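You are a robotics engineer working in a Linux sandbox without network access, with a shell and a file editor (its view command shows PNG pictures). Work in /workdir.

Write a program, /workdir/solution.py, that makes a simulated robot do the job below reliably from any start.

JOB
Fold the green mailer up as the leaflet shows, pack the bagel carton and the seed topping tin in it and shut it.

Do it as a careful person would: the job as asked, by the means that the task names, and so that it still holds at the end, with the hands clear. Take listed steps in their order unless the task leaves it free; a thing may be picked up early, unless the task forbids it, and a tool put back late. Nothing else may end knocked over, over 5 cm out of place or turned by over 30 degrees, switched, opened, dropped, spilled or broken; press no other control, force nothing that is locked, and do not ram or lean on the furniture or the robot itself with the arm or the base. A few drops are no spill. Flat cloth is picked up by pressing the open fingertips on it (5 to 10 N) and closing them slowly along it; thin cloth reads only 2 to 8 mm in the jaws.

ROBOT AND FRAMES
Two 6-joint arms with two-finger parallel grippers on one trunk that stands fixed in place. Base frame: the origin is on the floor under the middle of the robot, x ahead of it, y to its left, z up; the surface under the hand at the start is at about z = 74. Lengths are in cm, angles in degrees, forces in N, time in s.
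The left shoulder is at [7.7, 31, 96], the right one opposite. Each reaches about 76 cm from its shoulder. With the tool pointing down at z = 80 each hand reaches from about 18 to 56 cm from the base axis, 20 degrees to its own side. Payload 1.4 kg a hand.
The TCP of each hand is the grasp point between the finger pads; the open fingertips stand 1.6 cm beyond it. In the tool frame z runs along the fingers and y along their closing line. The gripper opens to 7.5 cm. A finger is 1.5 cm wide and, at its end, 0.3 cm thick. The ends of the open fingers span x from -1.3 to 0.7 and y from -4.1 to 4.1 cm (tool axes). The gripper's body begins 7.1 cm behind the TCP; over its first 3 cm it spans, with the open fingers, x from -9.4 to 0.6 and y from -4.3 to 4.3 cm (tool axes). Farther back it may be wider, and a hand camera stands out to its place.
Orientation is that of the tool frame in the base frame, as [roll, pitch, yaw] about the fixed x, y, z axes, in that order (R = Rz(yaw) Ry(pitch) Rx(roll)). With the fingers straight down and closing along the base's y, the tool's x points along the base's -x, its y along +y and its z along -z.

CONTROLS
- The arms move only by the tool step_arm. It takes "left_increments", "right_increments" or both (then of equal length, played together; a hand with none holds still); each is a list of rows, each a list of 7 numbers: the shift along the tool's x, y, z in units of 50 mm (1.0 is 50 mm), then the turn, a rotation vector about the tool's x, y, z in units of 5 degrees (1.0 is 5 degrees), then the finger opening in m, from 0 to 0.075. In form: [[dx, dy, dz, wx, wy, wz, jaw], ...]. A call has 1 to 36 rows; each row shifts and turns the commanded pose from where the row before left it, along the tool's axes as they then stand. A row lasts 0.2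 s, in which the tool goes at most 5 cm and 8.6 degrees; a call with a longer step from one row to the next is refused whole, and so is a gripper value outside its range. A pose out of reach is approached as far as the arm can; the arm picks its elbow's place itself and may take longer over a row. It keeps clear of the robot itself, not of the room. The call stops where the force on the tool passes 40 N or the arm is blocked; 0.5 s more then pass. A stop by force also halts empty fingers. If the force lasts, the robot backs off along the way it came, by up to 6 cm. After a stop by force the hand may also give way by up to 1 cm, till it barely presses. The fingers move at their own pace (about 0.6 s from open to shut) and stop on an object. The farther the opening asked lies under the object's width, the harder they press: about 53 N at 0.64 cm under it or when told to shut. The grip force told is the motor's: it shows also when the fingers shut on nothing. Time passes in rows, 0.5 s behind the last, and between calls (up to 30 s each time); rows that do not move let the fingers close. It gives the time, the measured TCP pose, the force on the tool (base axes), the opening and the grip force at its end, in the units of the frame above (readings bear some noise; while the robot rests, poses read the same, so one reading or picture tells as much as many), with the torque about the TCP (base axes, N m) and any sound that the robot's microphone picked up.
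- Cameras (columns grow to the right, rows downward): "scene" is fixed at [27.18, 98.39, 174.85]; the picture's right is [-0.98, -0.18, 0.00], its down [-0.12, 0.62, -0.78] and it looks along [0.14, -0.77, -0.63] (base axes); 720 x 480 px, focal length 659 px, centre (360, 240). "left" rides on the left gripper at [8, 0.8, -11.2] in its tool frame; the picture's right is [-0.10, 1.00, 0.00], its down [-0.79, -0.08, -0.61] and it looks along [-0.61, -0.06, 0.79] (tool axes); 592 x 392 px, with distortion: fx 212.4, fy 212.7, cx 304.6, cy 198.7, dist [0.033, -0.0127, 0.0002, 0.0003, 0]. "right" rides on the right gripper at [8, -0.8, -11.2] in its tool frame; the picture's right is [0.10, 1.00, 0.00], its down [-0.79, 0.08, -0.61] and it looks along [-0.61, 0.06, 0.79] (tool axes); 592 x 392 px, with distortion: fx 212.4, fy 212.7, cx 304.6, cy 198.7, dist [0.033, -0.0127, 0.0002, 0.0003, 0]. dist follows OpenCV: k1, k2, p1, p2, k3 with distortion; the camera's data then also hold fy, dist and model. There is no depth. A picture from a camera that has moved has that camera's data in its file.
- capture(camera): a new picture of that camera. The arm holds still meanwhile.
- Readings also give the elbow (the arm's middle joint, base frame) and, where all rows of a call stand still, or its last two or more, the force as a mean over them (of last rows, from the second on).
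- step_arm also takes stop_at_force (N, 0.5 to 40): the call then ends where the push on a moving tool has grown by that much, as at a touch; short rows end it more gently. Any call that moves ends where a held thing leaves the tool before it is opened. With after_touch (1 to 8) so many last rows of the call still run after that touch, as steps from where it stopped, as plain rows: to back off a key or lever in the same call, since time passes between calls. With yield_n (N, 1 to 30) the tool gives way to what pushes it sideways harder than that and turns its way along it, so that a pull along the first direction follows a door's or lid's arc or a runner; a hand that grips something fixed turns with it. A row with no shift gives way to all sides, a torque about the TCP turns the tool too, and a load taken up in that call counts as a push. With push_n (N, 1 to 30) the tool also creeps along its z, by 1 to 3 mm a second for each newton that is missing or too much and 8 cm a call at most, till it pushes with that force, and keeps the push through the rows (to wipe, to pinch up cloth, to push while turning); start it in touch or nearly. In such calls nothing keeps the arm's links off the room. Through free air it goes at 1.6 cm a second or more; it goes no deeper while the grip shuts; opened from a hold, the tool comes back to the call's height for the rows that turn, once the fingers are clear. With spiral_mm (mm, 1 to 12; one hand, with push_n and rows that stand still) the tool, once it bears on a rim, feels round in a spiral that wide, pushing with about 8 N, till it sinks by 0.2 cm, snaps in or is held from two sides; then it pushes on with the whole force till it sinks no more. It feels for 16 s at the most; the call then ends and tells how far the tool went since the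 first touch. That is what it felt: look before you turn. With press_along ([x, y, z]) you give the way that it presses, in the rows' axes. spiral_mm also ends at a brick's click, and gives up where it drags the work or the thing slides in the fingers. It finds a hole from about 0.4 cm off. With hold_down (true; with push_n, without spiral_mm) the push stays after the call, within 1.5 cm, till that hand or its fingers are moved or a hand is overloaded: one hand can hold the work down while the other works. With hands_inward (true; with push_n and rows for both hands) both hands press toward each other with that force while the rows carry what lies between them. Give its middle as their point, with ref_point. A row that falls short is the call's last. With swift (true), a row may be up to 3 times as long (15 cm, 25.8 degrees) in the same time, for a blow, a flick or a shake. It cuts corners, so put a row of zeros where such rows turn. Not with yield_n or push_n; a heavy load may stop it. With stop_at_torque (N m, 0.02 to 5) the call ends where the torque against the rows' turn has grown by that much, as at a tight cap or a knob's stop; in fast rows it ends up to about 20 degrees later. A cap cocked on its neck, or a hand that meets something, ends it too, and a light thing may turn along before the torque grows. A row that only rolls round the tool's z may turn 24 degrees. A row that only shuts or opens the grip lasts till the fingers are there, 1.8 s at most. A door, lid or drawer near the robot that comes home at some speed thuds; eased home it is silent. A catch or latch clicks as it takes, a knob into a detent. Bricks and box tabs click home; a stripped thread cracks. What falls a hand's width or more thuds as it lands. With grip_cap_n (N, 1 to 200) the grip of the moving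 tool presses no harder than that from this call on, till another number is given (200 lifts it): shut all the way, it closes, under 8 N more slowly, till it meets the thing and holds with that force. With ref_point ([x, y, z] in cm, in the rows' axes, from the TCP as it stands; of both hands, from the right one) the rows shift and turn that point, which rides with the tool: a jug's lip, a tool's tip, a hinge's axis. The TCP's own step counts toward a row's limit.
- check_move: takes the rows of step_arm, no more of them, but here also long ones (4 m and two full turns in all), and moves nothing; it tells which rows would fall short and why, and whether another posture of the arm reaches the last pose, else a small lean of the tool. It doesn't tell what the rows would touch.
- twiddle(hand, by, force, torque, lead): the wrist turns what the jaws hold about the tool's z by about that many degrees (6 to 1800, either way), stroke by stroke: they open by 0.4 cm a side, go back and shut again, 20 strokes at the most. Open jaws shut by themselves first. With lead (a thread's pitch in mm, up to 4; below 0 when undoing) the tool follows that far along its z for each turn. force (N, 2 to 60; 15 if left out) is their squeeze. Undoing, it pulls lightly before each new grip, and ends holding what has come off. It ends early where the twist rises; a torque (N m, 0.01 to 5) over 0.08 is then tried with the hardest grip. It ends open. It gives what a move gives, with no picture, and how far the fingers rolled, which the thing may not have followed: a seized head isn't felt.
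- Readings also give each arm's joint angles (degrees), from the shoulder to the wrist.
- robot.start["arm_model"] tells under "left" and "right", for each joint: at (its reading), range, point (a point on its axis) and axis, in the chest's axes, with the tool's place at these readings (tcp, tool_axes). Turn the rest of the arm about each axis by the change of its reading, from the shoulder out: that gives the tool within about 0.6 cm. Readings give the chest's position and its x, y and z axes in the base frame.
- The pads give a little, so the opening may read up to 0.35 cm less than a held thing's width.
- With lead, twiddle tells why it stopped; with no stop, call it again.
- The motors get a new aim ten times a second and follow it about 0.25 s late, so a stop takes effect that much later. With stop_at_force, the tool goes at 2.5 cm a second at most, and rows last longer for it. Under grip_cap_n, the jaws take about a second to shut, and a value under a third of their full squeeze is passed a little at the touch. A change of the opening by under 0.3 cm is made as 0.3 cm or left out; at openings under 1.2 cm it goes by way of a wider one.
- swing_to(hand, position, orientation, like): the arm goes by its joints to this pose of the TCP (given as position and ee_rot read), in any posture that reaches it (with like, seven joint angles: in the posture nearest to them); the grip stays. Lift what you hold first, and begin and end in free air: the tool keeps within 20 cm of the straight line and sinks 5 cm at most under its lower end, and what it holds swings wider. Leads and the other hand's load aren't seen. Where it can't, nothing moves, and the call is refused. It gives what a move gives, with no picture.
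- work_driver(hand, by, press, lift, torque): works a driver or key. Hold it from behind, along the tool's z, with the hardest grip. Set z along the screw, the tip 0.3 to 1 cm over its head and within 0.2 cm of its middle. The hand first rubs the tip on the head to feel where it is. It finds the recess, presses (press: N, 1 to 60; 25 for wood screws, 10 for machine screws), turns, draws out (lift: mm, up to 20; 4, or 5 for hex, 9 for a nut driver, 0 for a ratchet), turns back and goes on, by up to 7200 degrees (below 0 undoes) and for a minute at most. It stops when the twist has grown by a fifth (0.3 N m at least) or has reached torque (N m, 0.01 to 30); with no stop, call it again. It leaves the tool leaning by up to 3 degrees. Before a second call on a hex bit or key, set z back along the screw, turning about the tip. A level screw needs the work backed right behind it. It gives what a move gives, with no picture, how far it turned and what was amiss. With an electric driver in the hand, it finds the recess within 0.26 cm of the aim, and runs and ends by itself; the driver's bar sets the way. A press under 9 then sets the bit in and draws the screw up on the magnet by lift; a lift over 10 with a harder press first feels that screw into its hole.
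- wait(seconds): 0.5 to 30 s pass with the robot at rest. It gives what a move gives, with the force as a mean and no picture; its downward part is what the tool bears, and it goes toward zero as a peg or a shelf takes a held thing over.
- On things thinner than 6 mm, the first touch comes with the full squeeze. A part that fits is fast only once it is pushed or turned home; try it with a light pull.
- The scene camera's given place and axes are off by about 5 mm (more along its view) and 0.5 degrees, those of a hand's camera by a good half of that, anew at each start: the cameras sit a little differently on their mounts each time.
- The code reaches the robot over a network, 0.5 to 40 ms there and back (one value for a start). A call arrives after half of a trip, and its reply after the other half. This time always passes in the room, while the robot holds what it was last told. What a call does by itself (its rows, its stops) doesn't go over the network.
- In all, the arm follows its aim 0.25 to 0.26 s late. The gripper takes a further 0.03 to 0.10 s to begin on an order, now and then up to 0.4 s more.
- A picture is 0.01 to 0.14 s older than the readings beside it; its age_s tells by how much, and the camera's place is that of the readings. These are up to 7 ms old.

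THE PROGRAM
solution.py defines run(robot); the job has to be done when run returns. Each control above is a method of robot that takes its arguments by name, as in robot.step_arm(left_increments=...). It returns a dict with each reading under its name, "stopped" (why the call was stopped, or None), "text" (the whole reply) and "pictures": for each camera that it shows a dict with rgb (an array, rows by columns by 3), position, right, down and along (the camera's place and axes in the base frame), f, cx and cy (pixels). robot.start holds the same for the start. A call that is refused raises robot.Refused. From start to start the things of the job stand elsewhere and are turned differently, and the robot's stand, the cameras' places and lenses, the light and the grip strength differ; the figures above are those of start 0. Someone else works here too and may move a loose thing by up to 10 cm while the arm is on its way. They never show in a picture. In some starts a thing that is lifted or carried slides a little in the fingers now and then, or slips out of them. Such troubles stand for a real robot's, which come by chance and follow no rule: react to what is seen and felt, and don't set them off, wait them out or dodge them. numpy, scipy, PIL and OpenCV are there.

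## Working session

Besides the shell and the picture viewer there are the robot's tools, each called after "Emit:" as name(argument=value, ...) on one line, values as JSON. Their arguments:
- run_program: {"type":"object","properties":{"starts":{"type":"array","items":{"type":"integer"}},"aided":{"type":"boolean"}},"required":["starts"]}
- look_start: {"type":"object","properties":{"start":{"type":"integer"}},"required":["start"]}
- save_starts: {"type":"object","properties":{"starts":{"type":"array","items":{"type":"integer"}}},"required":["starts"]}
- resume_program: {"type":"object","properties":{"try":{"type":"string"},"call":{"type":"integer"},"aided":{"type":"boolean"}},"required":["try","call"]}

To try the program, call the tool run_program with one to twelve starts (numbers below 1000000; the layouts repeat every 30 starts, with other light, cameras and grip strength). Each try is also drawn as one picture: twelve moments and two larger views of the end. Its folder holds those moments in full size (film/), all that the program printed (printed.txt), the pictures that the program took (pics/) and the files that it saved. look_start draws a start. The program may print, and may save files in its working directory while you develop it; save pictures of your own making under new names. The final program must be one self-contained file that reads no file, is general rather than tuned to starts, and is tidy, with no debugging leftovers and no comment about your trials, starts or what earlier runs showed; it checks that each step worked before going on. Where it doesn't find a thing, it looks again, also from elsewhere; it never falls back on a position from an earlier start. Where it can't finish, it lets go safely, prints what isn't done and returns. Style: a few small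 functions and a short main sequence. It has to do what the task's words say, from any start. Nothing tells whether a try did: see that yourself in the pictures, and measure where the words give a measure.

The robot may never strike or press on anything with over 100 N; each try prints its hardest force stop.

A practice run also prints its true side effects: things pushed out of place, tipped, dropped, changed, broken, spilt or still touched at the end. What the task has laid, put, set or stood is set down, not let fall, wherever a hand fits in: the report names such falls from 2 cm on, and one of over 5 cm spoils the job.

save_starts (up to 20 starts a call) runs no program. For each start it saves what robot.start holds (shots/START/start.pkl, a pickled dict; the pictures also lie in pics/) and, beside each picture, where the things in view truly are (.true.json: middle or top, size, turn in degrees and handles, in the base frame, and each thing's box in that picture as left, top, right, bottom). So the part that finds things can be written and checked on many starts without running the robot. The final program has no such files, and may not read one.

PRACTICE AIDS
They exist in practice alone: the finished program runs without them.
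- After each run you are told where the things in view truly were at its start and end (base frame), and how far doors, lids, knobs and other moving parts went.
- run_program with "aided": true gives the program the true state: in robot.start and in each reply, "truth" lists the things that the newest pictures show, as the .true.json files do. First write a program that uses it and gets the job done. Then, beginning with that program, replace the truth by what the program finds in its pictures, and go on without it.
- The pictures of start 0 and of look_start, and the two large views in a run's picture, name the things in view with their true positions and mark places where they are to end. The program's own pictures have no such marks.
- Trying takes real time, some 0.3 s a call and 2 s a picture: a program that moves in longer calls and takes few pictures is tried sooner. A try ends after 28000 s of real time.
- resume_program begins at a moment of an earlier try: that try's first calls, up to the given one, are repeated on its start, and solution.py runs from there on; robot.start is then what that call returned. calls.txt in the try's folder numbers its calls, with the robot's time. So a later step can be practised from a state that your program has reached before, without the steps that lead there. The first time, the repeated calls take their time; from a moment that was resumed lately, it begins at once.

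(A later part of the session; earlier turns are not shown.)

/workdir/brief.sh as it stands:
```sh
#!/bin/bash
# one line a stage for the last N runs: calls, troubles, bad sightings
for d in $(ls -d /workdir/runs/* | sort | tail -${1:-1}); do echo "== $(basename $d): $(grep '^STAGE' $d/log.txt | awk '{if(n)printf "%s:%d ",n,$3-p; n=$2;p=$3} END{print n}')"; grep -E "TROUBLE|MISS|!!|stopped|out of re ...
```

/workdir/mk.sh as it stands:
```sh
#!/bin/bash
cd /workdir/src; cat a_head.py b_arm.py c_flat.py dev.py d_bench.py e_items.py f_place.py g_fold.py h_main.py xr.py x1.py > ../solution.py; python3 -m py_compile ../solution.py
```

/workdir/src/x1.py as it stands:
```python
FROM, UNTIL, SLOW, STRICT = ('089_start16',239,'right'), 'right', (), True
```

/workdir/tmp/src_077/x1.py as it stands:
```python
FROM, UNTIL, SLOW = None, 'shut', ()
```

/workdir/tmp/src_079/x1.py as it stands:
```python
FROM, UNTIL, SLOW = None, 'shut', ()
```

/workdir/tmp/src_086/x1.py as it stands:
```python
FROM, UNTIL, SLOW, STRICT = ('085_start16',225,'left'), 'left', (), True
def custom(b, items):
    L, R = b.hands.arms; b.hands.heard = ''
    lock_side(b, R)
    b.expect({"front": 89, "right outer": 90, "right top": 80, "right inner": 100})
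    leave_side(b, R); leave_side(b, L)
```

```bash
cd /workdir && head -16 runs/089_start16/calls.txt | cut -c1-100; grep -v more runs/090_start16/log.txt | cut -c1-170 | head -50
```

```text
1 3.3 s step_arm
2 3.4 s capture
3 6.8 s step_arm
4 6.8 s capture
5 6.9 s capture
6 9.8 s step_arm
7 9.8 s capture
8 9.9 s capture
9 14.8 s step_arm
10 14.9 s capture
11 14.9 s capture
12 17.7 s step_arm
13 17.7 s capture
14 17.8 s capture
15 21.8 s step_arm
16 21.8 s capture

STAGE right 239
  SEE (38.4 -17.7 -38.5) err (3.59 -14.71 88.55) 61 front=84/0 back=89/-0 lfe=90/-0 rfe=90/-0 rbe=90/0 ro=120/-0 rt=46/0 ri=60/0 !!
243  R(-4.2 -14.9 4.6) e(-13.2 -14.9 2.0) F(-1 3 3) j3.0/0   ["right hand out of reach, approached as far as the arm can: row 3 (row 3: the arm would meet the robot's bod
TROUBLE an arm was stopped 243
STAGE end 243
```

Emit:
resume_program(try="089_start16", call=239, aided=true)

```text
start 16: the program ran to its end; ended at 347 s after 36 calls; force stops 0; side effects: none; picture: runs/091_start16/film.png
truly, at the start (base frame, cm): green mailer middle [34.8, -3.0, 74.1], turned -127.0 degrees; bagel carton middle [48.3, 30.5, 75.1], turned 86.0 degrees; green mailer inside top [35.2, -3.2, 74.3], turned -127.0 degrees; seed topping tin middle [29.8, -44.8, 74.8], turned 103.0 degrees; green mailer right wall top middle [25.2, -15.8, 74.1], turned to 0.0 degrees (shut 90.0, open 0.0); green mailer right outer wall middle [27.3, -13.0, 74.1], turned to -0.0 degrees (shut 90.0, open 0.0); green mailer right inner wall middle [23.2, -18.5, 74.1], turned to 0.0 degrees (shut 90.0, open 0.0); green mailer right back ear middle [34.9, -17.4, 74.1], turned to 0.0 degrees (shut 90.0, open 0.0); green mailer right front ear middle [21.0, -7.0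, 74.1], turned to -0.0 degrees (shut 90.0, open 0.0); green mailer right lid wing middle [42.5, -21.9, 74.1], turned to 0.0 degrees (shut 90.0, open 0.0); green mailer back wall middle [41.9, -8.3, 74.1], turned to -0.0 degrees (shut 90.0, open 0.0); green mailer front wall middle [27.8, 2.3, 74.1], turned to 0.0 degrees (shut 90.0, open 0.0); green mailer lid middle [48.8, -13.5, 74.1], turned to -0.0 degrees (shut 90.0, open 0.0); green mailer left back ear middle [48.7, 1.0, 74.1], turned to 0.0 degrees (shut 90.0, open 0.0); green mailer left outer wall middle [42.4, 7.0, 74.1], turned to -0.0 degrees (shut 90.0, open 0.0); green mailer tuck flap middle [55.4, -18.4, 74.1], turned to -0.0 degrees (shut 90.0, open 0.0)
truly, at the end (base frame, cm): green mailer middle [39.6, -0.8, 74.1], turned -86.0 degrees; bagel carton middle [47.2, 36.9, 75.1], turned -180.0 degrees; green mailer inside top [40.0, -0.7, 74.3], turned -86.0 degrees; seed topping tin middle [29.8, -44.8, 74.8], turned 103.0 degrees; green mailer left lid wing middle [44.5, 10.2, 86.0], turned to 0.0 degrees (shut 90.0, open 0.0); green mailer right lid wing middle [46.1, -10.8, 86.0], turned to 0.2 degrees (shut 90.0, open 0.0); green mailer right wall top middle [40.3, -9.8, 80.5], turned to 79.0 degrees (shut 90.0, open 0.0); green mailer left inner wall middle [38.1, 18.6, 74.2], turned to -0.0 degrees (shut 90.0, open 0.0); green mailer left wall top middle [38.4, 15.2, 74.2], turned to 0.1 degrees (shut 90.0, open 0.0); green mailer right outer wall middle [40.3, -10.1, 77.3], turned to 89.6 degrees (shut 90.0, open 0.0); green mailer right front ear middle [37.0, -10.0, 77.3], turned to 89.5 degrees (shut 90.0, open 0.0); green mailer right inner wall middle [40.2, -9.4, 77.5], turned to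 100.2 degrees (shut 90.0, open 0.0); green mailer left front ear middle [35.7, 7.9, 77.3], turned to 90.0 degrees (shut 90.0, open 0.0); green mailer left back ear middle [42.1, 8.5, 77.2], turned to 89.4 degrees (shut 90.0, open 0.0); green mailer left outer wall middle [38.6, 11.7, 74.2], turned to 0.3 degrees (shut 90.0, open 0.0); green mailer right back ear middle [43.4, -9.5, 77.2], turned to 89.5 degrees (shut 90.0, open 0.0)
truly, parts that move: green mailer right wall top turns from 90 (shut) to 0 (open) degrees: 0 at the start, 0 to 79.7 on the way, 79 at the end; green mailer right outer wall turns from 90 (shut) to 0 (open) degrees: -0 at the start, -0 to 90.4 on the way, 89.6 at the end; green mailer right inner wall turns from 90 (shut) to 0 (open) degrees: 0 at the start, 0 to 112 on the way, 100.2 at the end; green mailer right back ear turns from 90 (shut) to 0 (open) degrees: 0 at the start, 0 to 90 on the way, 89.5 at the end; green mailer right front ear turns from 90 (shut) to 0 (open) degrees: -0 at the start, -0 to 90.4 on the way, 89.5 at the end; green mailer right lid wing turns from 90 (shut) to 0 (open) degrees: 0 at the start, 0 to 0.2 on the way, 0.2 at the end; green mailer back wall turns from 90 (shut) to 0 (open) degrees: -0 at the start, -0 to 90.4 on the way, 89.4 at the end; green mailer front wall turns from 90 (shut) to 0 (open) degrees: 0 at the start, 0 to 87.9 on the way, 87.9 at the end
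The mailer is folded, packed and shut.
```

```bash
cd /workdir && grep -v more runs/091_start16/log.txt | cut -c1-170 | head -50
```

```text
STAGE right 239
  SEE (39.4 -0.5 -85.6) err (-0.13 0.16 0.42) 330 back=89/46 rbe=90/83 ro=50/51 rt=46/42 
  SEE (39.4 -0.6 -85.5) err (-0.12 0.14 0.46) 527 back=45/46 rbe=90/83 rt=46/42 
246  L(-8.8 5.9 4.6) e(0.2 -0.1 0.2) F(-1 -4 2) j4.0/0 bw=46 fw=84  
247  L(-8.9 5.9 4.5) e(0.1 -0.1 0.0) F(-1 -3 2) j0.2/57 M(39.5 -0.6 -85) lbe=90  
248  L(-8.7 2.6 3.6) e(0.3 -0.3 0.1) F(1 0 7) j0.2/56 M(39.6 -0.7 -85) bw=90 lbe=89  
250   right row=50
  SEE (39.5 -0.6 -85.1) err (-0.11 0.14 -0.12) 258 back=89/90 rbe=90/83 rt=46/42 
251  R(6.3 0.0 4.7) e(-0.9 0.0 0.4) F(4 -3 1) j4.5/0 M(39.5 0.1 -87) lbe=92 rbe=90 rfe=90 riw=69 row=90 rwt=51  
252  R(9.1 0.2 3.0) e(-0.3 0.2 -0.0) F(-4 2 -2) j1.6/1 M(39.6 -0.5 -85) lbe=90 riw=106 rwt=70  
253  R(9.2 0.1 2.9) e(-0.2 0.1 -0.1) F(-5 3 0) j0.9/56 M(39.5 -0.8 -85) bw=89 lbe=89 riw=104 rwt=76  
254  R(9.3 0.1 2.9) e(-0.1 0.1 -0.1) F(-4 3 -0) j0.9/56   
255  R(9.1 0.0 2.9) e(-0.2 -0.1 -0.0) F(-1 1 0) j0.9/56   
256  R(9.2 0.0 2.9) e(-0.1 -0.1 -0.0) F(-2 2 -1) j1.9/0 riw=103  
257  R(8.9 -1.4 4.0) e(-0.1 0.1 0.3) F(1 -1 1) j1.9/0   
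258  R(9.1 -1.4 4.0) e(0.1 0.1 0.2) F(2 -3 1) j0.9/56 lbe=90 riw=104  
259  R(9.1 -1.4 4.0) e(0.1 0.1 0.2) F(2 -4 1) j0.9/56   
260  R(9.0 -1.4 4.0) e(0.0 0.1 0.2) F(1 -2 2) j0.9/14   
261  R(9.1 -1.4 4.0) e(0.1 0.1 0.3) F(1 -1 10) j0.9/14 lbe=89  
262  R(9.2 -1.5 3.9) e(0.2 0.0 0.4) F(-1 0 20) j0.9/15 riw=101 rwt=80  ['heard: click, click']
263  R(9.1 -1.4 3.9) e(-0.2 0.1 0.0) F(-1 0 3) j0.9/14 fw=88  
264  R(9.1 -1.4 3.9) e(-0.1 0.1 -0.0) F(-1 -2 2) j2.6/0 lbe=90 riw=100 rwt=79  
265  R(8.9 -2.9 9.0) e(-0.1 0.1 0.0) F(-1 2 -3) j2.6/0   
266  R(8.9 -2.8 10.1) e(-0.0 0.0 0.0) F(1 1 -2) j2.6/0   
267  R(18.8 -2.7 14.0) e(-0.1 -0.1 0.0) F(-1 -7 -1) j7.0/0 fw=88  
268  L(-8.6 2.6 3.7) e(0.1 -0.0 0.1) F(-1 -0 3) j0.2/56   
269  L(-8.5 2.6 3.8) e(0.2 -0.0 0.2) F(1 1 1) j2.6/0 M(39.6 -0.8 -86) lbe=89  
270  L(-9.0 -3.1 8.8) e(0.0 -0.1 -0.2) F(1 3 -4) j2.6/0   
271  L(-8.9 -3.3 9.6) e(0.1 -0.2 -0.2) F(1 2 -2) j2.6/0   
272  L(-18.9 0.4 13.9) e(0.1 -0.2 -0.1) F(-1 -8 -2) j7.0/0 rbe=90 riw=100  
  SEE (39.5 -0.7 -85.8) err (-0.12 0.10 0.22) 520 ro=89/90 
STAGE end 275
```

```bash
cd /workdir && echo "FROM, UNTIL, SLOW, STRICT = None, 'shut', (), False" > src/x1.py && ./mk.sh
```

```text
(no output)
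```

Emit:
run_program(starts=[12,13,15,16,18,19], aided=true)

```text
start 12: the program ran to its end; ended at 356 s after 276 calls; force stops 0; side effects: none; picture: runs/092_start12/film.png
truly, at the start (base frame, cm): green mailer middle [35.0, -1.2, 74.1], turned -125.0 degrees; bagel carton middle [26.9, 26.4, 75.1], turned -73.0 degrees; green mailer inside top [35.4, -1.4, 74.3], turned -125.0 degrees; seed topping tin middle [33.9, -42.1, 74.8], turned 30.0 degrees; green mailer left front ear middle [34.6, 13.2, 74.1], turned to -0.0 degrees (shut 90.0, open 0.0); green mailer right back ear middle [35.5, -15.6, 74.1], turned to 0.0 degrees (shut 90.0, open 0.0); green mailer right lid wing middle [43.2, -19.9, 74.1], turned to 0.0 degrees (shut 90.0, open 0.0); green mailer front wall middle [27.9, 3.9, 74.1], turned to 0.0 degrees (shut 90.0, open 0.0); green mailer left outer wall middle [42.2, 9.0, 74.1], turned to -0.0 degrees (shut 90.0, open 0.0); green mailer left wall top middle [44.2, 11.9, 74.1], turned to 0.0 degrees (shut 90.0, open 0.0); green mailer right wall top middle [25.8, -14.2, 74.1], turned to 0.0 degrees (shut 90.0, open 0.0); green mailer right outer wall middle [27.8, -11.4, 74.1], turned to -0.0 degrees (shut 90.0, open 0.0); green mailer right inner wall middle [23.8, -17.0, 74.1], turned to 0.0 degrees (shut 90.0, open 0.0); green mailer left inner wall middle [46.2, 14.7, 74.1], turned to 0.0 degrees (shut 90.0, open 0.0); green mailer lid middle [49.3, -11.3, 74.1], turned to -0.0 degrees (shut 90.0, open 0.0); green mailer back wall middle [42.2, -6.3, 74.1], turned to -0.0 degrees (shut 90.0, open 0.0)
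truly, at the end (base frame, cm): green mailer middle [37.5, 0.2, 74.1], turned -91.0 degrees; bagel carton middle [33.7, 37.8, 75.1], turned 0.0 degrees; green mailer inside top [37.9, 0.2, 74.3], turned -91.0 degrees; seed topping tin middle [33.9, -42.1, 74.8], turned 30.0 degrees; green mailer right inner wall middle [37.3, -19.2, 74.2], turned to 0.0 degrees (shut 90.0, open 0.0); green mailer left inner wall middle [37.7, 19.6, 74.2], turned to -0.0 degrees (shut 90.0, open 0.0); green mailer right wall top middle [37.3, -15.8, 74.2], turned to 0.1 degrees (shut 90.0, open 0.0); green mailer left wall top middle [37.7, 16.2, 74.2], turned to 0.1 degrees (shut 90.0, open 0.0); green mailer right outer wall middle [37.4, -12.3, 74.2], turned to 0.0 degrees (shut 90.0, open 0.0); green mailer left outer wall middle [37.7, 12.7, 74.2], turned to 0.0 degrees (shut 90.0, open 0.0); green mailer right front ear middle [28.7, -11.2, 74.2], turned to 0.0 degrees (shut 90.0, open 0.0); green mailer right back ear middle [46.0, -11.0, 75.5], turned to 33.7 degrees (shut 90.0, open 0.0); green mailer left front ear middle [29.0, 11.8, 74.2], turned to 0.0 degrees (shut 90.0, open 0.0); green mailer left back ear middle [46.3, 9.2, 76.7], turned to 86.3 degrees (shut 90.0, open 0.0); green mailer right lid wing middle [54.9, -10.6, 74.2], turned to 0.0 degrees (shut 90.0, open 0.0); green mailer front wall middle [28.7, 0.3, 74.2], turned to 0.0 degrees (shut 90.0, open 0.0)
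truly, parts that move: green mailer left front ear turns from 90 (shut) to 0 (open) degrees: -0 at the start, -0 to -0 on the way, 0 at the end; green mailer right back ear turns from 90 (shut) to 0 (open) degrees: 0 at the start, 0 to 40.4 on the way, 33.7 at the end; green mailer right lid wing turns from 90 (shut) to 0 (open) degrees: 0 at the start, 0 to 0 on the way, 0 at the end; green mailer front wall turns from 90 (shut) to 0 (open) degrees: 0 at the start, 0 to 0 on the way, 0 at the end; green mailer left outer wall turns from 90 (shut) to 0 (open) degrees: -0 at the start, -0 to -0 on the way, 0 at the end; green mailer left wall top turns from 90 (shut) to 0 (open) degrees: 0 at the start, 0 to 0.2 on the way, 0.1 at the end; green mailer right wall top turns from 90 (shut) to 0 (open) degrees: 0 at the start, 0 to 0.1 on the way, 0.1 at the end; green mailer right outer wall turns from 90 (shut) to 0 (open) degrees: -0 at the start, -0 to -0 on the way, 0 at the end
Trouble: the right back ear does not stand
Trouble: the right back ear does not stand
Trouble: the right back ear does not stand
Trouble: the right back ear does not stand
Not done: the right back ear, the front wall, the right front ear, the left front ear, the back and right walls, the left wall, packing the carton, packing the tin, the lid's wings, shutting the lid

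start 13: the program ran to its end; ended at 555 s after 440 calls; force stops 1, the hardest at 40 N; side effects: none; picture: runs/092_start13/film.png
truly, at the start (base frame, cm): green mailer middle [41.2, -4.6, 74.1], turned 15.0 degrees; bagel carton middle [46.3, 34.8, 75.1], turned 45.0 degrees; green mailer inside top [41.1, -4.3, 74.3], turned 15.0 degrees; seed topping tin middle [45.0, -31.2, 74.8], turned 4.0 degrees; green mailer left lid wing middle [26.5, 9.4, 74.1], turned to 0.0 degrees (shut 90.0, open 0.0); green mailer lid middle [36.6, 12.2, 74.1], turned to -0.0 degrees (shut 90.0, open 0.0); green mailer tuck flap middle [34.4, 20.2, 74.1], turned to -0.0 degrees (shut 90.0, open 0.0); green mailer back wall middle [38.9, 3.9, 74.1], turned to -0.0 degrees (shut 90.0, open 0.0); green mailer left back ear middle [27.8, 0.7, 74.1], turned to 0.0 degrees (shut 90.0, open 0.0); green mailer right lid wing middle [46.8, 15.0, 74.1], turned to 0.0 degrees (shut 90.0, open 0.0); green mailer right back ear middle [50.0, 6.7, 74.1], turned to 0.0 degrees (shut 90.0, open 0.0); green mailer left outer wall middle [29.2, -7.9, 74.1], turned to -0.0 degrees (shut 90.0, open 0.0); green mailer left wall top middle [25.8, -8.9, 74.1], turned to -0.0 degrees (shut 90.0, open 0.0); green mailer left inner wall middle [22.5, -9.8, 74.1], turned to -0.0 degrees (shut 90.0, open 0.0); green mailer right outer wall middle [53.3, -1.3, 74.1], turned to -0.0 degrees (shut 90.0, open 0.0); green mailer front wall middle [43.5, -13.1, 74.1], turned to 0.0 degrees (shut 90.0, open 0.0)
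truly, at the end (base frame, cm): green mailer left wall top middle [40.2, 8.2, 80.5], turned to 81.0 degrees (shut 90.0, open 0.0); green mailer right wall top middle [39.0, -9.8, 80.5], turned to 78.7 degrees (shut 90.0, open 0.0); green mailer left outer wall middle [40.2, 8.6, 77.3], turned to 89.6 degrees (shut 90.0, open 0.0); green mailer right outer wall middle [39.0, -10.1, 77.3], turned to 89.7 degrees (shut 90.0, open 0.0); green mailer left inner wall middle [40.1, 7.9, 77.5], turned to 98.3 degrees (shut 90.0, open 0.0); green mailer right inner wall middle [39.1, -9.4, 77.5], turned to 100.5 degrees (shut 90.0, open 0.0); green mailer lid middle [39.6, -0.8, 80.2], turned to 91.4 degrees (shut 90.0, open 0.0); green mailer front wall middle [33.9, -0.4, 77.3], turned to 89.3 degrees (shut 90.0, open 0.0); green mailer tuck flap middle [34.2, -0.4, 77.2], turned to 88.2 degrees (shut 90.0, open 0.0); green mailer back wall middle [45.2, -1.1, 77.3], turned to 91.0 degrees (shut 90.0, open 0.0); leaflet middle [74.8, 5.9, 87.3], turned -72.0 degrees
truly, parts that move: green mailer left lid wing turns from 90 (shut) to 0 (open) degrees: 0 at the start, 0 to 172 on the way, 102.2 at the end; green mailer lid turns from 90 (shut) to 0 (open) degrees: -0 at the start, -22.6 to 91.4 on the way, 91.4 at the end; green mailer tuck flap turns from 90 (shut) to 0 (open) degrees: -0 at the start, -0.2 to 115.2 on the way, 88.2 at the end; green mailer back wall turns from 90 (shut) to 0 (open) degrees: -0 at the start, -0 to 91.1 on the way, 91 at the end; green mailer left back ear turns from 90 (shut) to 0 (open) degrees: 0 at the start, 0 to 172 on the way, 89.5 at the end; green mailer right lid wing turns from 90 (shut) to 0 (open) degrees: 0 at the start,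 0 to 172 on the way, 103 at the end; green mailer right back ear turns from 90 (shut) to 0 (open) degrees: 0 at the start, 0 to 172 on the way, 89.5 at the end; green mailer left outer wall turns from 90 (shut) to 0 (open) degrees: -0 at the start, -0 to 90.4 on the way, 89.6 at the end
Trouble: an arm was stopped
The mailer is folded, packed and shut.

start 15: the program ran to its end; ended at 574 s after 441 calls; force stops 0; side effects: none; picture: runs/092_start15/film.png
truly, at the start (base frame, cm): green mailer middle [33.4, -6.3, 74.1], turned -58.0 degrees; bagel carton middle [38.2, 25.1, 75.1], turned 175.0 degrees; green mailer inside top [33.8, -6.1, 74.3], turned -58.0 degrees; seed topping tin middle [35.2, -39.5, 74.8], turned -95.0 degrees; green mailer left wall top middle [25.0, 7.3, 74.1], turned to 0.0 degrees (shut 90.0, open 0.0); green mailer left outer wall middle [26.8, 4.3, 74.1], turned to -0.0 degrees (shut 90.0, open 0.0); green mailer left inner wall middle [23.1, 10.2, 74.1], turned to 0.0 degrees (shut 90.0, open 0.0); green mailer left back ear middle [34.7, 8.0, 74.1], turned to 0.0 degrees (shut 90.0, open 0.0); green mailer left front ear middle [20.0, -1.1, 74.1], turned to -0.0 degrees (shut 90.0, open 0.0); green mailer back wall middle [40.9, -1.6, 74.1], turned to -0.0 degrees (shut 90.0, open 0.0); green mailer left lid wing middle [42.7, 11.9, 74.1], turned to 0.0 degrees (shut 90.0, open 0.0); green mailer front wall middle [26.0, -10.9, 74.1], turned to 0.0 degrees (shut 90.0, open 0.0); green mailer lid middle [48.2, 2.9, 74.1], turned to -0.0 degrees (shut 90.0, open 0.0); green mailer right back ear middle [46.9, -11.5, 74.1], turned to 0.0 degrees (shut 90.0, open 0.0); green mailer right outer wall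 middle [40.0, -16.9, 74.1], turned to -0.0 degrees (shut 90.0, open 0.0); green mailer right front ear middle [32.1, -20.6, 74.1], turned to -0.0 degrees (shut 90.0, open 0.0)
truly, at the end (base frame, cm): green mailer right wall top middle [40.2, -9.8, 80.5], turned to 79.3 degrees (shut 90.0, open 0.0); green mailer left wall top middle [40.1, 8.2, 80.5], turned to 80.0 degrees (shut 90.0, open 0.0); green mailer right outer wall middle [40.2, -10.1, 77.3], turned to 89.7 degrees (shut 90.0, open 0.0); green mailer right inner wall middle [40.2, -9.4, 77.5], turned to 99.9 degrees (shut 90.0, open 0.0); green mailer left outer wall middle [40.1, 8.6, 77.3], turned to 89.6 degrees (shut 90.0, open 0.0); green mailer left inner wall middle [40.1, 7.9, 77.5], turned to 99.3 degrees (shut 90.0, open 0.0); green mailer lid middle [40.2, -0.8, 80.2], turned to 91.5 degrees (shut 90.0, open 0.0); green mailer tuck flap middle [34.8, -0.8, 77.2], turned to 88.1 degrees (shut 90.0, open 0.0); green mailer front wall middle [34.5, -0.8, 77.3], turned to 89.3 degrees (shut 90.0, open 0.0); leaflet middle [76.9, -8.2, 87.3], turned -94.0 degrees
truly, parts that move: green mailer left wall top turns from 90 (shut) to 0 (open) degrees: 0 at the start, 0 to 91.2 on the way, 80 at the end; green mailer left outer wall turns from 90 (shut) to 0 (open) degrees: -0 at the start, -0 to 90.4 on the way, 89.6 at the end; green mailer left inner wall turns from 90 (shut) to 0 (open) degrees: 0 at the start, 0 to 103.6 on the way, 99.3 at the end; green mailer left back ear turns from 90 (shut) to 0 (open) degrees: 0 at the start, 0 to 172 on the way, 89.9 at the end; green mailer left front ear turns from 90 (shut) to 0 (open) degrees: -0 at the start, -52.9 to 172 on the way, 89.5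 at the end; green mailer back wall turns from 90 (shut) to 0 (open) degrees: -0 at the start, -1.6 to 91.1 on the way, 90.9 at the end; green mailer left lid wing turns from 90 (shut) to 0 (open) degrees: 0 at the start, 0 to 172 on the way, 102.1 at the end; green mailer front wall turns from 90 (shut) to 0 (open) degrees: 0 at the start, 0 to 154 on the way, 89.3 at the end
Trouble: something slipped from the fingers
The mailer is folded, packed and shut.

start 16: the program ran to its end; ended at 543 s after 421 calls; force stops 0; side effects: none; picture: runs/092_start16/film.png
truly, at the start (base frame, cm): green mailer middle [34.8, -3.0, 74.1], turned -127.0 degrees; bagel carton middle [48.3, 30.5, 75.1], turned 86.0 degrees; green mailer inside top [35.2, -3.2, 74.3], turned -127.0 degrees; seed topping tin middle [29.8, -44.8, 74.8], turned 103.0 degrees; green mailer right wall top middle [25.2, -15.8, 74.1], turned to 0.0 degrees (shut 90.0, open 0.0); green mailer right outer wall middle [27.3, -13.0, 74.1], turned to -0.0 degrees (shut 90.0, open 0.0); green mailer right inner wall middle [23.2, -18.5, 74.1], turned to 0.0 degrees (shut 90.0, open 0.0); green mailer right back ear middle [34.9, -17.4, 74.1], turned to 0.0 degrees (shut 90.0, open 0.0); green mailer right front ear middle [21.0, -7.0, 74.1], turned to -0.0 degrees (shut 90.0, open 0.0); green mailer right lid wing middle [42.5, -21.9, 74.1], turned to 0.0 degrees (shut 90.0, open 0.0); green mailer back wall middle [41.9, -8.3, 74.1], turned to -0.0 degrees (shut 90.0, open 0.0); green mailer front wall middle [27.8, 2.3, 74.1], turned to 0.0 degrees (shut 90.0, open 0.0); green mailer lid middle [48.8, -13.5, 74.1], turned to -0.0 degrees (shut 90.0, open 0.0); green mailer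 left back ear middle [48.7, 1.0, 74.1], turned to 0.0 degrees (shut 90.0, open 0.0); green mailer left outer wall middle [42.4, 7.0, 74.1], turned to -0.0 degrees (shut 90.0, open 0.0); green mailer tuck flap middle [55.4, -18.4, 74.1], turned to -0.0 degrees (shut 90.0, open 0.0)
truly, at the end (base frame, cm): green mailer right wall top middle [39.3, -9.6, 80.5], turned to 79.2 degrees (shut 90.0, open 0.0); green mailer left wall top middle [39.5, 8.5, 80.5], turned to 80.0 degrees (shut 90.0, open 0.0); green mailer left outer wall middle [39.5, 8.8, 77.3], turned to 89.6 degrees (shut 90.0, open 0.0); green mailer right outer wall middle [39.3, -9.9, 77.3], turned to 89.7 degrees (shut 90.0, open 0.0); green mailer left inner wall middle [39.5, 8.1, 77.5], turned to 99.3 degrees (shut 90.0, open 0.0); green mailer right inner wall middle [39.3, -9.2, 77.5], turned to 100.0 degrees (shut 90.0, open 0.0); green mailer lid middle [39.4, -0.5, 80.2], turned to 91.5 degrees (shut 90.0, open 0.0); green mailer tuck flap middle [34.0, -0.5, 77.2], turned to 88.1 degrees (shut 90.0, open 0.0); green mailer front wall middle [33.7, -0.5, 77.3], turned to 89.3 degrees (shut 90.0, open 0.0); leaflet middle [76.4, -5.3, 87.3], turned -91.0 degrees
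truly, parts that move: green mailer right wall top turns from 90 (shut) to 0 (open) degrees: 0 at the start, 0 to 90 on the way, 79.2 at the end; green mailer right outer wall turns from 90 (shut) to 0 (open) degrees: -0 at the start, -0 to 90.4 on the way, 89.7 at the end; green mailer right inner wall turns from 90 (shut) to 0 (open) degrees: 0 at the start, 0 to 111.4 on the way, 100 at the end; green mailer right back ear turns from 90 (shut) to 0 (open) degrees: 0 at the start, 0 to 172 on the way, 89.5 at the end; green mailer right front ear turns from 90 (shut) to 0 (open) degrees: -0 at the start, -43.7 to 172 on the way, 89.5 at the end; green mailer right lid wing turns from 90 (shut) to 0 (open) degrees: 0 at the start, 0 to 172 on the way, 103.1 at the end; green mailer back wall turns from 90 (shut) to 0 (open) degrees: -0 at the start, -0 to 90.7 on the way, 90.5 at the end; green mailer front wall turns from 90 (shut) to 0 (open) degrees: 0 at the start, 0 to 151.3 on the way, 89.3 at the end
The mailer is folded, packed and shut.

start 18: the program ran to its end; ended at 398 s after 342 calls; force stops 0; side effects: none; picture: runs/092_start18/film.png
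truly, at the start (base frame, cm): green mailer middle [41.3, -10.3, 74.1], turned -115.0 degrees; bagel carton middle [32.3, 18.2, 75.1], turned -128.0 degrees; green mailer inside top [41.7, -10.5, 74.3], turned -115.0 degrees; seed topping tin middle [44.2, -33.4, 74.8], turned -66.0 degrees; green mailer right wall top middle [34.6, -24.8, 74.1], turned to 0.0 degrees (shut 90.0, open 0.0); green mailer right outer wall middle [36.1, -21.6, 74.1], turned to -0.0 degrees (shut 90.0, open 0.0); green mailer right inner wall middle [33.1, -27.9, 74.1], turned to 0.0 degrees (shut 90.0, open 0.0); green mailer right front ear middle [28.6, -17.1, 74.1], turned to -0.0 degrees (shut 90.0, open 0.0); green mailer left front ear middle [38.3, 3.8, 74.1], turned to -0.0 degrees (shut 90.0, open 0.0); green mailer right back ear middle [44.3, -24.4, 74.1], turned to 0.0 degrees (shut 90.0, open 0.0); green mailer front wall middle [33.4, -6.6, 74.1], turned to 0.0 degrees (shut 90.0, open 0.0); green mailer left outer wall middle [46.6, 1.0, 74.1], turned to -0.0 degrees (shut 90.0, open 0.0); green mailer left wall top middle [48.1, 4.2, 74.1], turned to 0.0 degrees (shut 90.0, open 0.0); green mailer left inner wall middle [49.5, 7.3, 74.1], turned to 0.0 degrees (shut 90.0, open 0.0); green mailer back wall middle [49.3, -14.0, 74.1], turned to -0.0 degrees (shut 90.0, open 0.0); green mailer right lid wing middle [52.7, -27.2, 74.1], turned to 0.0 degrees (shut 90.0, open 0.0)
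truly, at the end (base frame, cm): green mailer middle [36.8, 0.2, 74.1], turned -82.0 degrees; bagel carton middle [34.8, 38.0, 75.1], turned 0.0 degrees; green mailer inside top [37.2, 0.2, 74.3], turned -82.0 degrees; seed topping tin middle [44.2, -33.4, 74.8], turned -66.0 degrees; green mailer left inner wall middle [34.2, 19.4, 74.2], turned to 0.0 degrees (shut 90.0, open 0.0); green mailer left wall top middle [34.6, 16.0, 74.2], turned to 0.1 degrees (shut 90.0, open 0.0); green mailer right lid wing middle [44.5, -9.4, 86.0], turned to 0.1 degrees (shut 90.0, open 0.0); green mailer right wall top middle [38.1, -8.7, 80.5], turned to 76.9 degrees (shut 90.0, open 0.0); green mailer right outer wall middle [38.1, -9.1, 77.3], turned to 89.7 degrees (shut 90.0, open 0.0); green mailer right inner wall middle [38.0, -8.4, 77.5], turned to 102.3 degrees (shut 90.0, open 0.0); green mailer left outer wall middle [35.1, 12.6, 74.2], turned to 0.0 degrees (shut 90.0, open 0.0); green mailer right back ear middle [41.4, -8.3, 77.3], turned to 89.5 degrees (shut 90.0, open 0.0); green mailer left front ear middle [32.3, 9.0, 77.3], turned to 82.0 degrees (shut 90.0, open 0.0); green mailer left lid wing middle [41.6, 11.5, 86.0], turned to 0.1 degrees (shut 90.0, open 0.0); green mailer left back ear middle [38.9, 9.6, 77.3], turned to 88.3 degrees (shut 90.0, open 0.0); green mailer lid middle [43.1, 1.1, 85.9], turned to 0.1 degrees (shut 90.0, open 0.0)
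truly, parts that move: green mailer right wall top turns from 90 (shut) to 0 (open) degrees: 0 at the start, 0 to 88.3 on the way, 76.9 at the end; green mailer right outer wall turns from 90 (shut) to 0 (open) degrees: -0 at the start, -0 to 90.5 on the way, 89.7 at the end; green mailer right inner wall turns from 90 (shut) to 0 (open) degrees: 0 at the start, 0 to 111.2 on the way, 102.3 at the end; green mailer right front ear turns from 90 (shut) to 0 (open) degrees: -0 at the start, -43.3 to 172 on the way, 89.5 at the end; green mailer left front ear turns from 90 (shut) to 0 (open) degrees: -0 at the start, -43.3 to 172 on the way, 82 at the end; green mailer right back ear turns from 90 (shut) to 0 (open) degrees: 0 at the start, 0 to 172 on the way, 89.5 at the end; green mailer front wall turns from 90 (shut) to 0 (open) degrees: 0 at the start, 0 to 151.3 on the way, 87.8 at the end; green mailer left outer wall turns from 90 (shut) to 0 (open) degrees: -0 at the start, -0 to 4.6 on the way, 0 at the end
Trouble: an arm was stopped
Trouble: an arm was stopped
Trouble: an arm was stopped
Trouble: an arm was stopped
Trouble: an arm was stopped
Not done: the left wall, packing the carton, packing the tin, the lid's wings, shutting the lid

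start 19: the program ran to its end; ended at 586 s after 459 calls; force stops 0; side effects: none; picture: runs/092_start19/film.png
truly, at the start (base frame, cm): green mailer middle [47.1, -4.1, 74.1], turned -139.0 degrees; bagel carton middle [39.6, 23.3, 75.1], turned 93.0 degrees; green mailer inside top [47.3, -4.4, 74.3], turned -139.0 degrees; seed topping tin middle [36.5, -30.5, 74.8], turned -178.0 degrees; green mailer right wall top middle [35.1, -14.7, 74.1], turned to 0.0 degrees (shut 90.0, open 0.0); green mailer right inner wall middle [32.5, -16.9, 74.1], turned to 0.0 degrees (shut 90.0, open 0.0); green mailer right outer wall middle [37.7, -12.4, 74.1], turned to -0.0 degrees (shut 90.0, open 0.0); green mailer right back ear middle [44.1, -18.2, 74.1], turned to 0.0 degrees (shut 90.0, open 0.0); green mailer front wall middle [41.3, 2.5, 74.1], turned to 0.0 degrees (shut 90.0, open 0.0); green mailer right front ear middle [32.7, -5.2, 74.1], turned to -0.0 degrees (shut 90.0, open 0.0); green mailer right lid wing middle [50.7, -24.2, 74.1], turned to 0.0 degrees (shut 90.0, open 0.0); green mailer back wall middle [52.9, -10.8, 74.1], turned to -0.0 degrees (shut 90.0, open 0.0); green mailer left front ear middle [50.0, 10.0, 74.1], turned to -0.0 degrees (shut 90.0, open 0.0); green mailer lid middle [58.6, -17.3, 74.1], turned to -0.0 degrees (shut 90.0, open 0.0); green mailer left outer wall middle [56.5, 4.1, 74.1], turned to -0.0 degrees (shut 90.0, open 0.0); green mailer left wall top middle [59.1, 6.4, 74.1], turned to 0.0 degrees (shut 90.0, open 0.0)
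truly, at the end (base frame, cm): green mailer right wall top middle [38.5, -9.6, 80.5], turned to 79.1 degrees (shut 90.0, open 0.0); green mailer left wall top middle [39.0, 8.5, 80.5], turned to 80.6 degrees (shut 90.0, open 0.0); green mailer left outer wall middle [39.0, 8.8, 77.3], turned to 89.6 degrees (shut 90.0, open 0.0); green mailer right outer wall middle [38.5, -9.9, 77.3], turned to 89.7 degrees (shut 90.0, open 0.0); green mailer right inner wall middle [38.5, -9.2, 77.5], turned to 100.1 degrees (shut 90.0, open 0.0); green mailer left inner wall middle [39.0, 8.1, 77.5], turned to 98.7 degrees (shut 90.0, open 0.0); green mailer lid middle [38.8, -0.6, 80.2], turned to 91.3 degrees (shut 90.0, open 0.0); green mailer tuck flap middle [33.4, -0.4, 77.2], turned to 88.2 degrees (shut 90.0, open 0.0); green mailer front wall middle [33.1, -0.4, 77.3], turned to 89.3 degrees (shut 90.0, open 0.0)
truly, parts that move: green mailer right wall top turns from 90 (shut) to 0 (open) degrees: 0 at the start, 0 to 89 on the way, 79.1 at the end; green mailer right inner wall turns from 90 (shut) to 0 (open) degrees: 0 at the start, 0 to 111.5 on the way, 100.1 at the end; green mailer right outer wall turns from 90 (shut) to 0 (open) degrees: -0 at the start, -0 to 90.4 on the way, 89.7 at the end; green mailer right back ear turns from 90 (shut) to 0 (open) degrees: 0 at the start, 0 to 172 on the way, 89.5 at the end; green mailer front wall turns from 90 (shut) to 0 (open) degrees: 0 at the start, 0 to 150.1 on the way, 89.3 at the end; green mailer right front ear turns from 90 (shut) to 0 (open) degrees: -0 at the start, -39.7 to 172 on the way, 89.5 at the end; green mailer right lid wing turns from 90 (shut) to 0 (open) degrees: 0 at the start, 0 to 172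 on the way, 103.2 at the end; green mailer back wall turns from 90 (shut) to 0 (open) degrees: -0 at the start, -1.8 to 91.1 on the way, 91.1 at the end
Trouble: something slipped from the fingers
The mailer is folded, packed and shut.
```

```bash
cd /workdir && ./brief.sh 6 200 8
```

```text
== 092_start12: lay:62 lbe:25 rbe:189 end
TROUBLE the right back ear does not stand 122
TROUBLE the right back ear does not stand 170
TROUBLE the right back ear does not stand 218
TROUBLE the right back ear does not stand 266
Trouble: the right back ear does not stand
Trouble: the right back ear does not stand
Not done: the right back ear, the front wall, the right front ear, the left front ear, the back and right walls, the left wall, packing the carton, packing the tin, the lid's wings, shutting the lid
== 092_start13: lay:62 lbe:25 rbe:25 front:58 rfe:31 lfe:18 right:61 left:40 carton:25 tin:25 wings:30 shut:40 end
131 L(-1.9 6.4 0.6) e(0.1 -0.0 0.3) F(-1 -1 1) j7.0/0 M(35.6 1.8 -44) stopped in row 6 (left hand): the force on the tool passed its limit at 40 N (the readings are from after the stop); the commanded
TROUBLE an arm was stopped 131
 SEE (39.1 0.1 -92.9) err (0.03 0.04 2.05) 398 lw=6/0 !!
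Trouble: an arm was stopped
The mailer is folded, packed and shut.
== 092_start15: lay:61 lbe:25 rbe:25 front:63 rfe:31 lfe:18 right:48 left:41 carton:28 tin:28 wings:30 shut:43 end
118 R(8.2 -0.4 14.6) e(-0.8 -6.0 6.1) F(1 -1 1) j0.0/40 M(38.3 -0.2 -91 tilt3) bw=-2 fw=3 lbe=90 rbe=90 stopped in row 8 (right hand): the held thing left the tool; the commanded pose is now the measu
TROUBLE something slipped from the fingers 118
248 R(9.5 -0.1 3.2) e(0.1 -0.1 0.2) F(-0 -1 -0) j1.6/0 M(39.6 0.0 -85 tilt1) bw=89 fw=86 lbe=86 rfe=90 riw=105 rwt=70 stopped in row 7 (right hand): the held thing left the tool; the commanded pose is
289 L(-9.6 -0.7 2.6) e(-0.2 -0.7 -0.4) F(-0 -0 0) j1.6/0 M(39.3 -0.3 -87) fw=87 liw=103 lwt=76 stopped in row 9 (left hand): the held thing left the tool; the commanded pose is now the measured one 
Trouble: something slipped from the fingers
The mailer is folded, packed and shut.
== 092_start16: lay:58 lbe:25 rbe:25 front:39 rfe:28 lfe:18 right:52 left:40 carton:26 tin:25 wings:30 shut:55 end
 SEE (39.6 1.2 -88.6) err (-0.01 0.69 2.42) 380 !!
The mailer is folded, packed and shut.
== 092_start18: lay:62 lbe:25 rbe:25 front:59 rfe:31 lfe:18 right:49 left:73 end
131 L(-1.4 6.5 0.7) e(0.6 0.1 0.4) F(2 1 1) j7.0/0 stopped in row 8 (left hand): the arm was blocked (hand on something outside); the commanded pose is now the measured one 
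TROUBLE an arm was stopped 131
278 L(-25.6 -1.2 6.3) e(-0.9 -1.1 5.3) F(-0 0 3) j0.0/41 ["left hand out of reach, approached as far as the arm can: row 11 (row 11: the arm would meet the robot's body; short by 0.6 cm and 4.0 degree
TROUBLE an arm was stopped 278
279 L(-25.6 -1.1 6.3) e(-0.0 0.0 -0.1) F(1 1 3) j0.0/41 ["left hand out of reach, approached as far as the arm can: row 1 (row 1: the arm would meet the robot's body; short by 0.6 cm and 1.0 degrees)"
283 L(-25.6 -1.1 6.2) e(-0.0 0.0 -1.0) F(1 0 2) j0.0/42 ["left hand out of reach, approached as far as the arm can: row 1 (row 1: the arm would meet the robot's body; short by 0.6 cm and 1.0 degrees)"
297 L(-25.8 -0.8 6.2) e(-1.1 -0.8 5.2) F(0 -1 3) j0.0/41 M(36.7 0.9 -84) ["left hand out of reach, approached as far as the arm can: row 1 (row 1: the arm would meet the robot's body; short by 0.6 cm 
TROUBLE an arm was stopped 297
Trouble: an arm was stopped
Trouble: an arm was stopped
Not done: the left wall, packing the carton, packing the tin, the lid's wings, shutting the lid
== 092_start19: lay:76 lbe:25 rbe:25 front:40 rfe:31 lfe:18 right:49 left:42 carton:22 tin:48 wings:30 shut:53 end
339 R(33.4 -3.9 4.5) e(-0.0 0.1 -0.0) F(-0 -1 -2) j2.5/0 stopped in row 2 (right hand): the held thing left the tool; the commanded pose is now the measured one 
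TROUBLE something slipped from the fingers 339
Trouble: something slipped from the fingers
The mailer is folded, packed and shut.
```

```bash
cd /workdir && grep -v more runs/092_start12/log.txt | sed -n '/^STAGE lbe/,/^12[0-9] /p' | cut -c1-170 | head -60
```

```text
STAGE lbe 62
63  R(5.1 1.9 8.8) e(0.1 -0.0 -0.2) F(4 -6 -0) j7.0/0   
64  R(5.2 1.6 0.2) e(0.2 -0.4 -0.1) F(-2 3 15) j7.0/0   
65  L(-16.0 9.8 7.2) e(0.0 -0.1 0.2) F(-2 -8 -0) j7.0/0   
  SEE (37.5 0.1 -90.9) err (-0.09 -0.04 0.09) 198 lbe=-1/0 
68  L(-10.4 8.5 0.7) e(0.1 -0.2 0.1) F(-5 -2 2) j7.1/2   
69  L(-11.7 8.7 3.3) e(-0.1 0.0 -0.4) F(2 6 -1) j7.0/0 lbe=8  
70  L(-16.1 10.0 6.8) e(-0.1 -0.0 -0.2) F(1 -3 -4) j7.0/0   
  SEE (37.5 0.0 -90.9) err (-0.07 -0.07 0.13) 205 lbe=6/8 
73  L(-10.3 8.6 0.7) e(0.2 -0.1 0.1) F(-6 -5 1) j7.1/2   
74  L(-11.7 8.5 3.6) e(-0.2 -0.2 -0.1) F(4 9 -2) j7.0/0 lbe=16  
75  L(-16.3 9.8 6.7) e(-0.3 -0.2 -0.3) F(-0 -6 -2) j7.0/0   
  SEE (37.5 0.0 -90.9) err (-0.08 -0.09 0.15) 195 lbe=15/16 
78  L(-6.0 8.8 0.7) e(-0.5 0.1 0.0) F(-3 -6 8) j0.0/40 lbe=172  
79  L(-11.8 8.6 7.1) e(-0.1 -0.1 -0.4) F(1 5 -4) j0.0/40 lbe=90  
80  L(-11.9 8.5 8.6) e(-0.1 -0.1 -0.4) F(1 -3 -3) j0.0/40 lbe=89  
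81  L(-16.1 9.9 7.0) e(-0.1 -0.1 0.0) F(-2 -12 -1) j7.0/0   
  SEE (37.5 0.0 -90.9) err (-0.07 -0.06 0.12) 232 lbe=90/89 
84  L(-16.1 9.8 8.5) e(-0.0 -0.1 -0.5) F(-0 -1 -2) j7.0/0   
85  L(-18.8 -1.3 13.9) e(0.2 0.0 -0.1) F(3 5 1) j7.0/0   
86  R(5.3 1.4 8.2) e(0.2 -0.2 -0.1) F(-1 1 -3) j7.0/0   
87  R(18.8 -0.9 13.9) e(-0.2 -0.2 -0.1) F(-2 4 0) j7.0/0   
STAGE rbe 87
88  L(-4.8 1.9 9.0) e(0.2 -0.1 0.0) F(-0 0 -0) j7.0/0   
89  L(-5.1 1.7 0.3) e(-0.1 -0.3 0.0) F(2 2 17) j7.0/0 M(37.5 0.1 -91)  
90  R(16.1 9.9 7.0) e(0.1 -0.1 0.0) F(3 -8 -0) j7.0/0   
  SEE (37.5 0.1 -90.9) err (-0.01 0.00 0.14) 258 rbe=-27/0 
93  R(10.4 8.6 0.7) e(-0.1 -0.1 0.1) F(6 -3 1) j7.1/2   
94  R(11.8 8.9 3.5) e(0.3 0.2 -0.3) F(-1 -0 -2) j7.0/0 rbe=8  
95  R(16.4 9.6 6.5) e(0.4 -0.4 -0.5) F(-3 8 -3) j7.0/0   
  SEE (37.5 0.1 -90.8) err (0.02 0.04 0.20) 258 rbe=-37/8 
98  R(10.3 8.9 0.7) e(-0.2 0.2 0.1) F(8 -7 1) j7.1/1   
99  R(11.5 8.8 3.6) e(-0.0 0.1 -0.2) F(-3 6 -1) j7.0/0 rbe=14  
100  R(16.0 9.9 6.7) e(0.0 -0.1 -0.3) F(-2 7 -1) j7.0/0   
  SEE (37.5 0.1 -90.8) err (0.01 0.05 0.20) 258 rbe=-35/14 
103  R(10.1 8.6 0.8) e(-0.4 -0.1 0.2) F(6 -4 2) j7.1/2   
104  R(11.6 8.8 3.5) e(0.1 0.1 -0.2) F(-4 6 -2) j7.0/0 rbe=19  
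105  R(16.1 10.0 6.7) e(0.1 0.0 -0.3) F(-3 7 -1) j7.0/0   
  SEE (37.5 0.2 -90.7) err (-0.00 0.08 0.29) 254 rbe=-23/19 
108  R(10.0 8.5 0.8) e(-0.5 -0.2 0.2) F(4 -3 2) j7.1/2   
109  R(11.5 8.7 3.4) e(-0.0 0.0 -0.3) F(-5 8 -2) j7.0/0 rbe=22  
110  R(15.8 9.9 6.5) e(-0.2 -0.1 -0.5) F(-2 6 -2) j7.0/0   
  SEE (37.5 0.2 -90.8) err (0.00 0.08 0.25) 253 rbe=-29/22 
113  R(9.8 8.7 0.8) e(-0.7 -0.0 0.2) F(6 -7 3) j7.1/1   
114  R(11.7 8.7 3.3) e(0.2 0.0 -0.5) F(-3 6 -1) j7.0/0 rbe=23  
115  R(16.3 9.7 6.2) e(0.3 -0.3 -0.8) F(-3 5 -3) j7.0/0   
  SEE (37.5 0.2 -90.7) err (-0.01 0.11 0.28) 248 rbe=-29/23 
118  R(9.5 8.6 0.9) e(-1.0 -0.1 0.3) F(3 -3 2) j7.0/0 rbe=28  
119  R(11.7 8.9 3.4) e(0.2 0.2 -0.4) F(-5 10 -1) j7.0/0 rbe=25  
120  R(16.2 9.8 6.5) e(0.2 -0.2 -0.5) F(-3 9 -2) j7.0/0   
```

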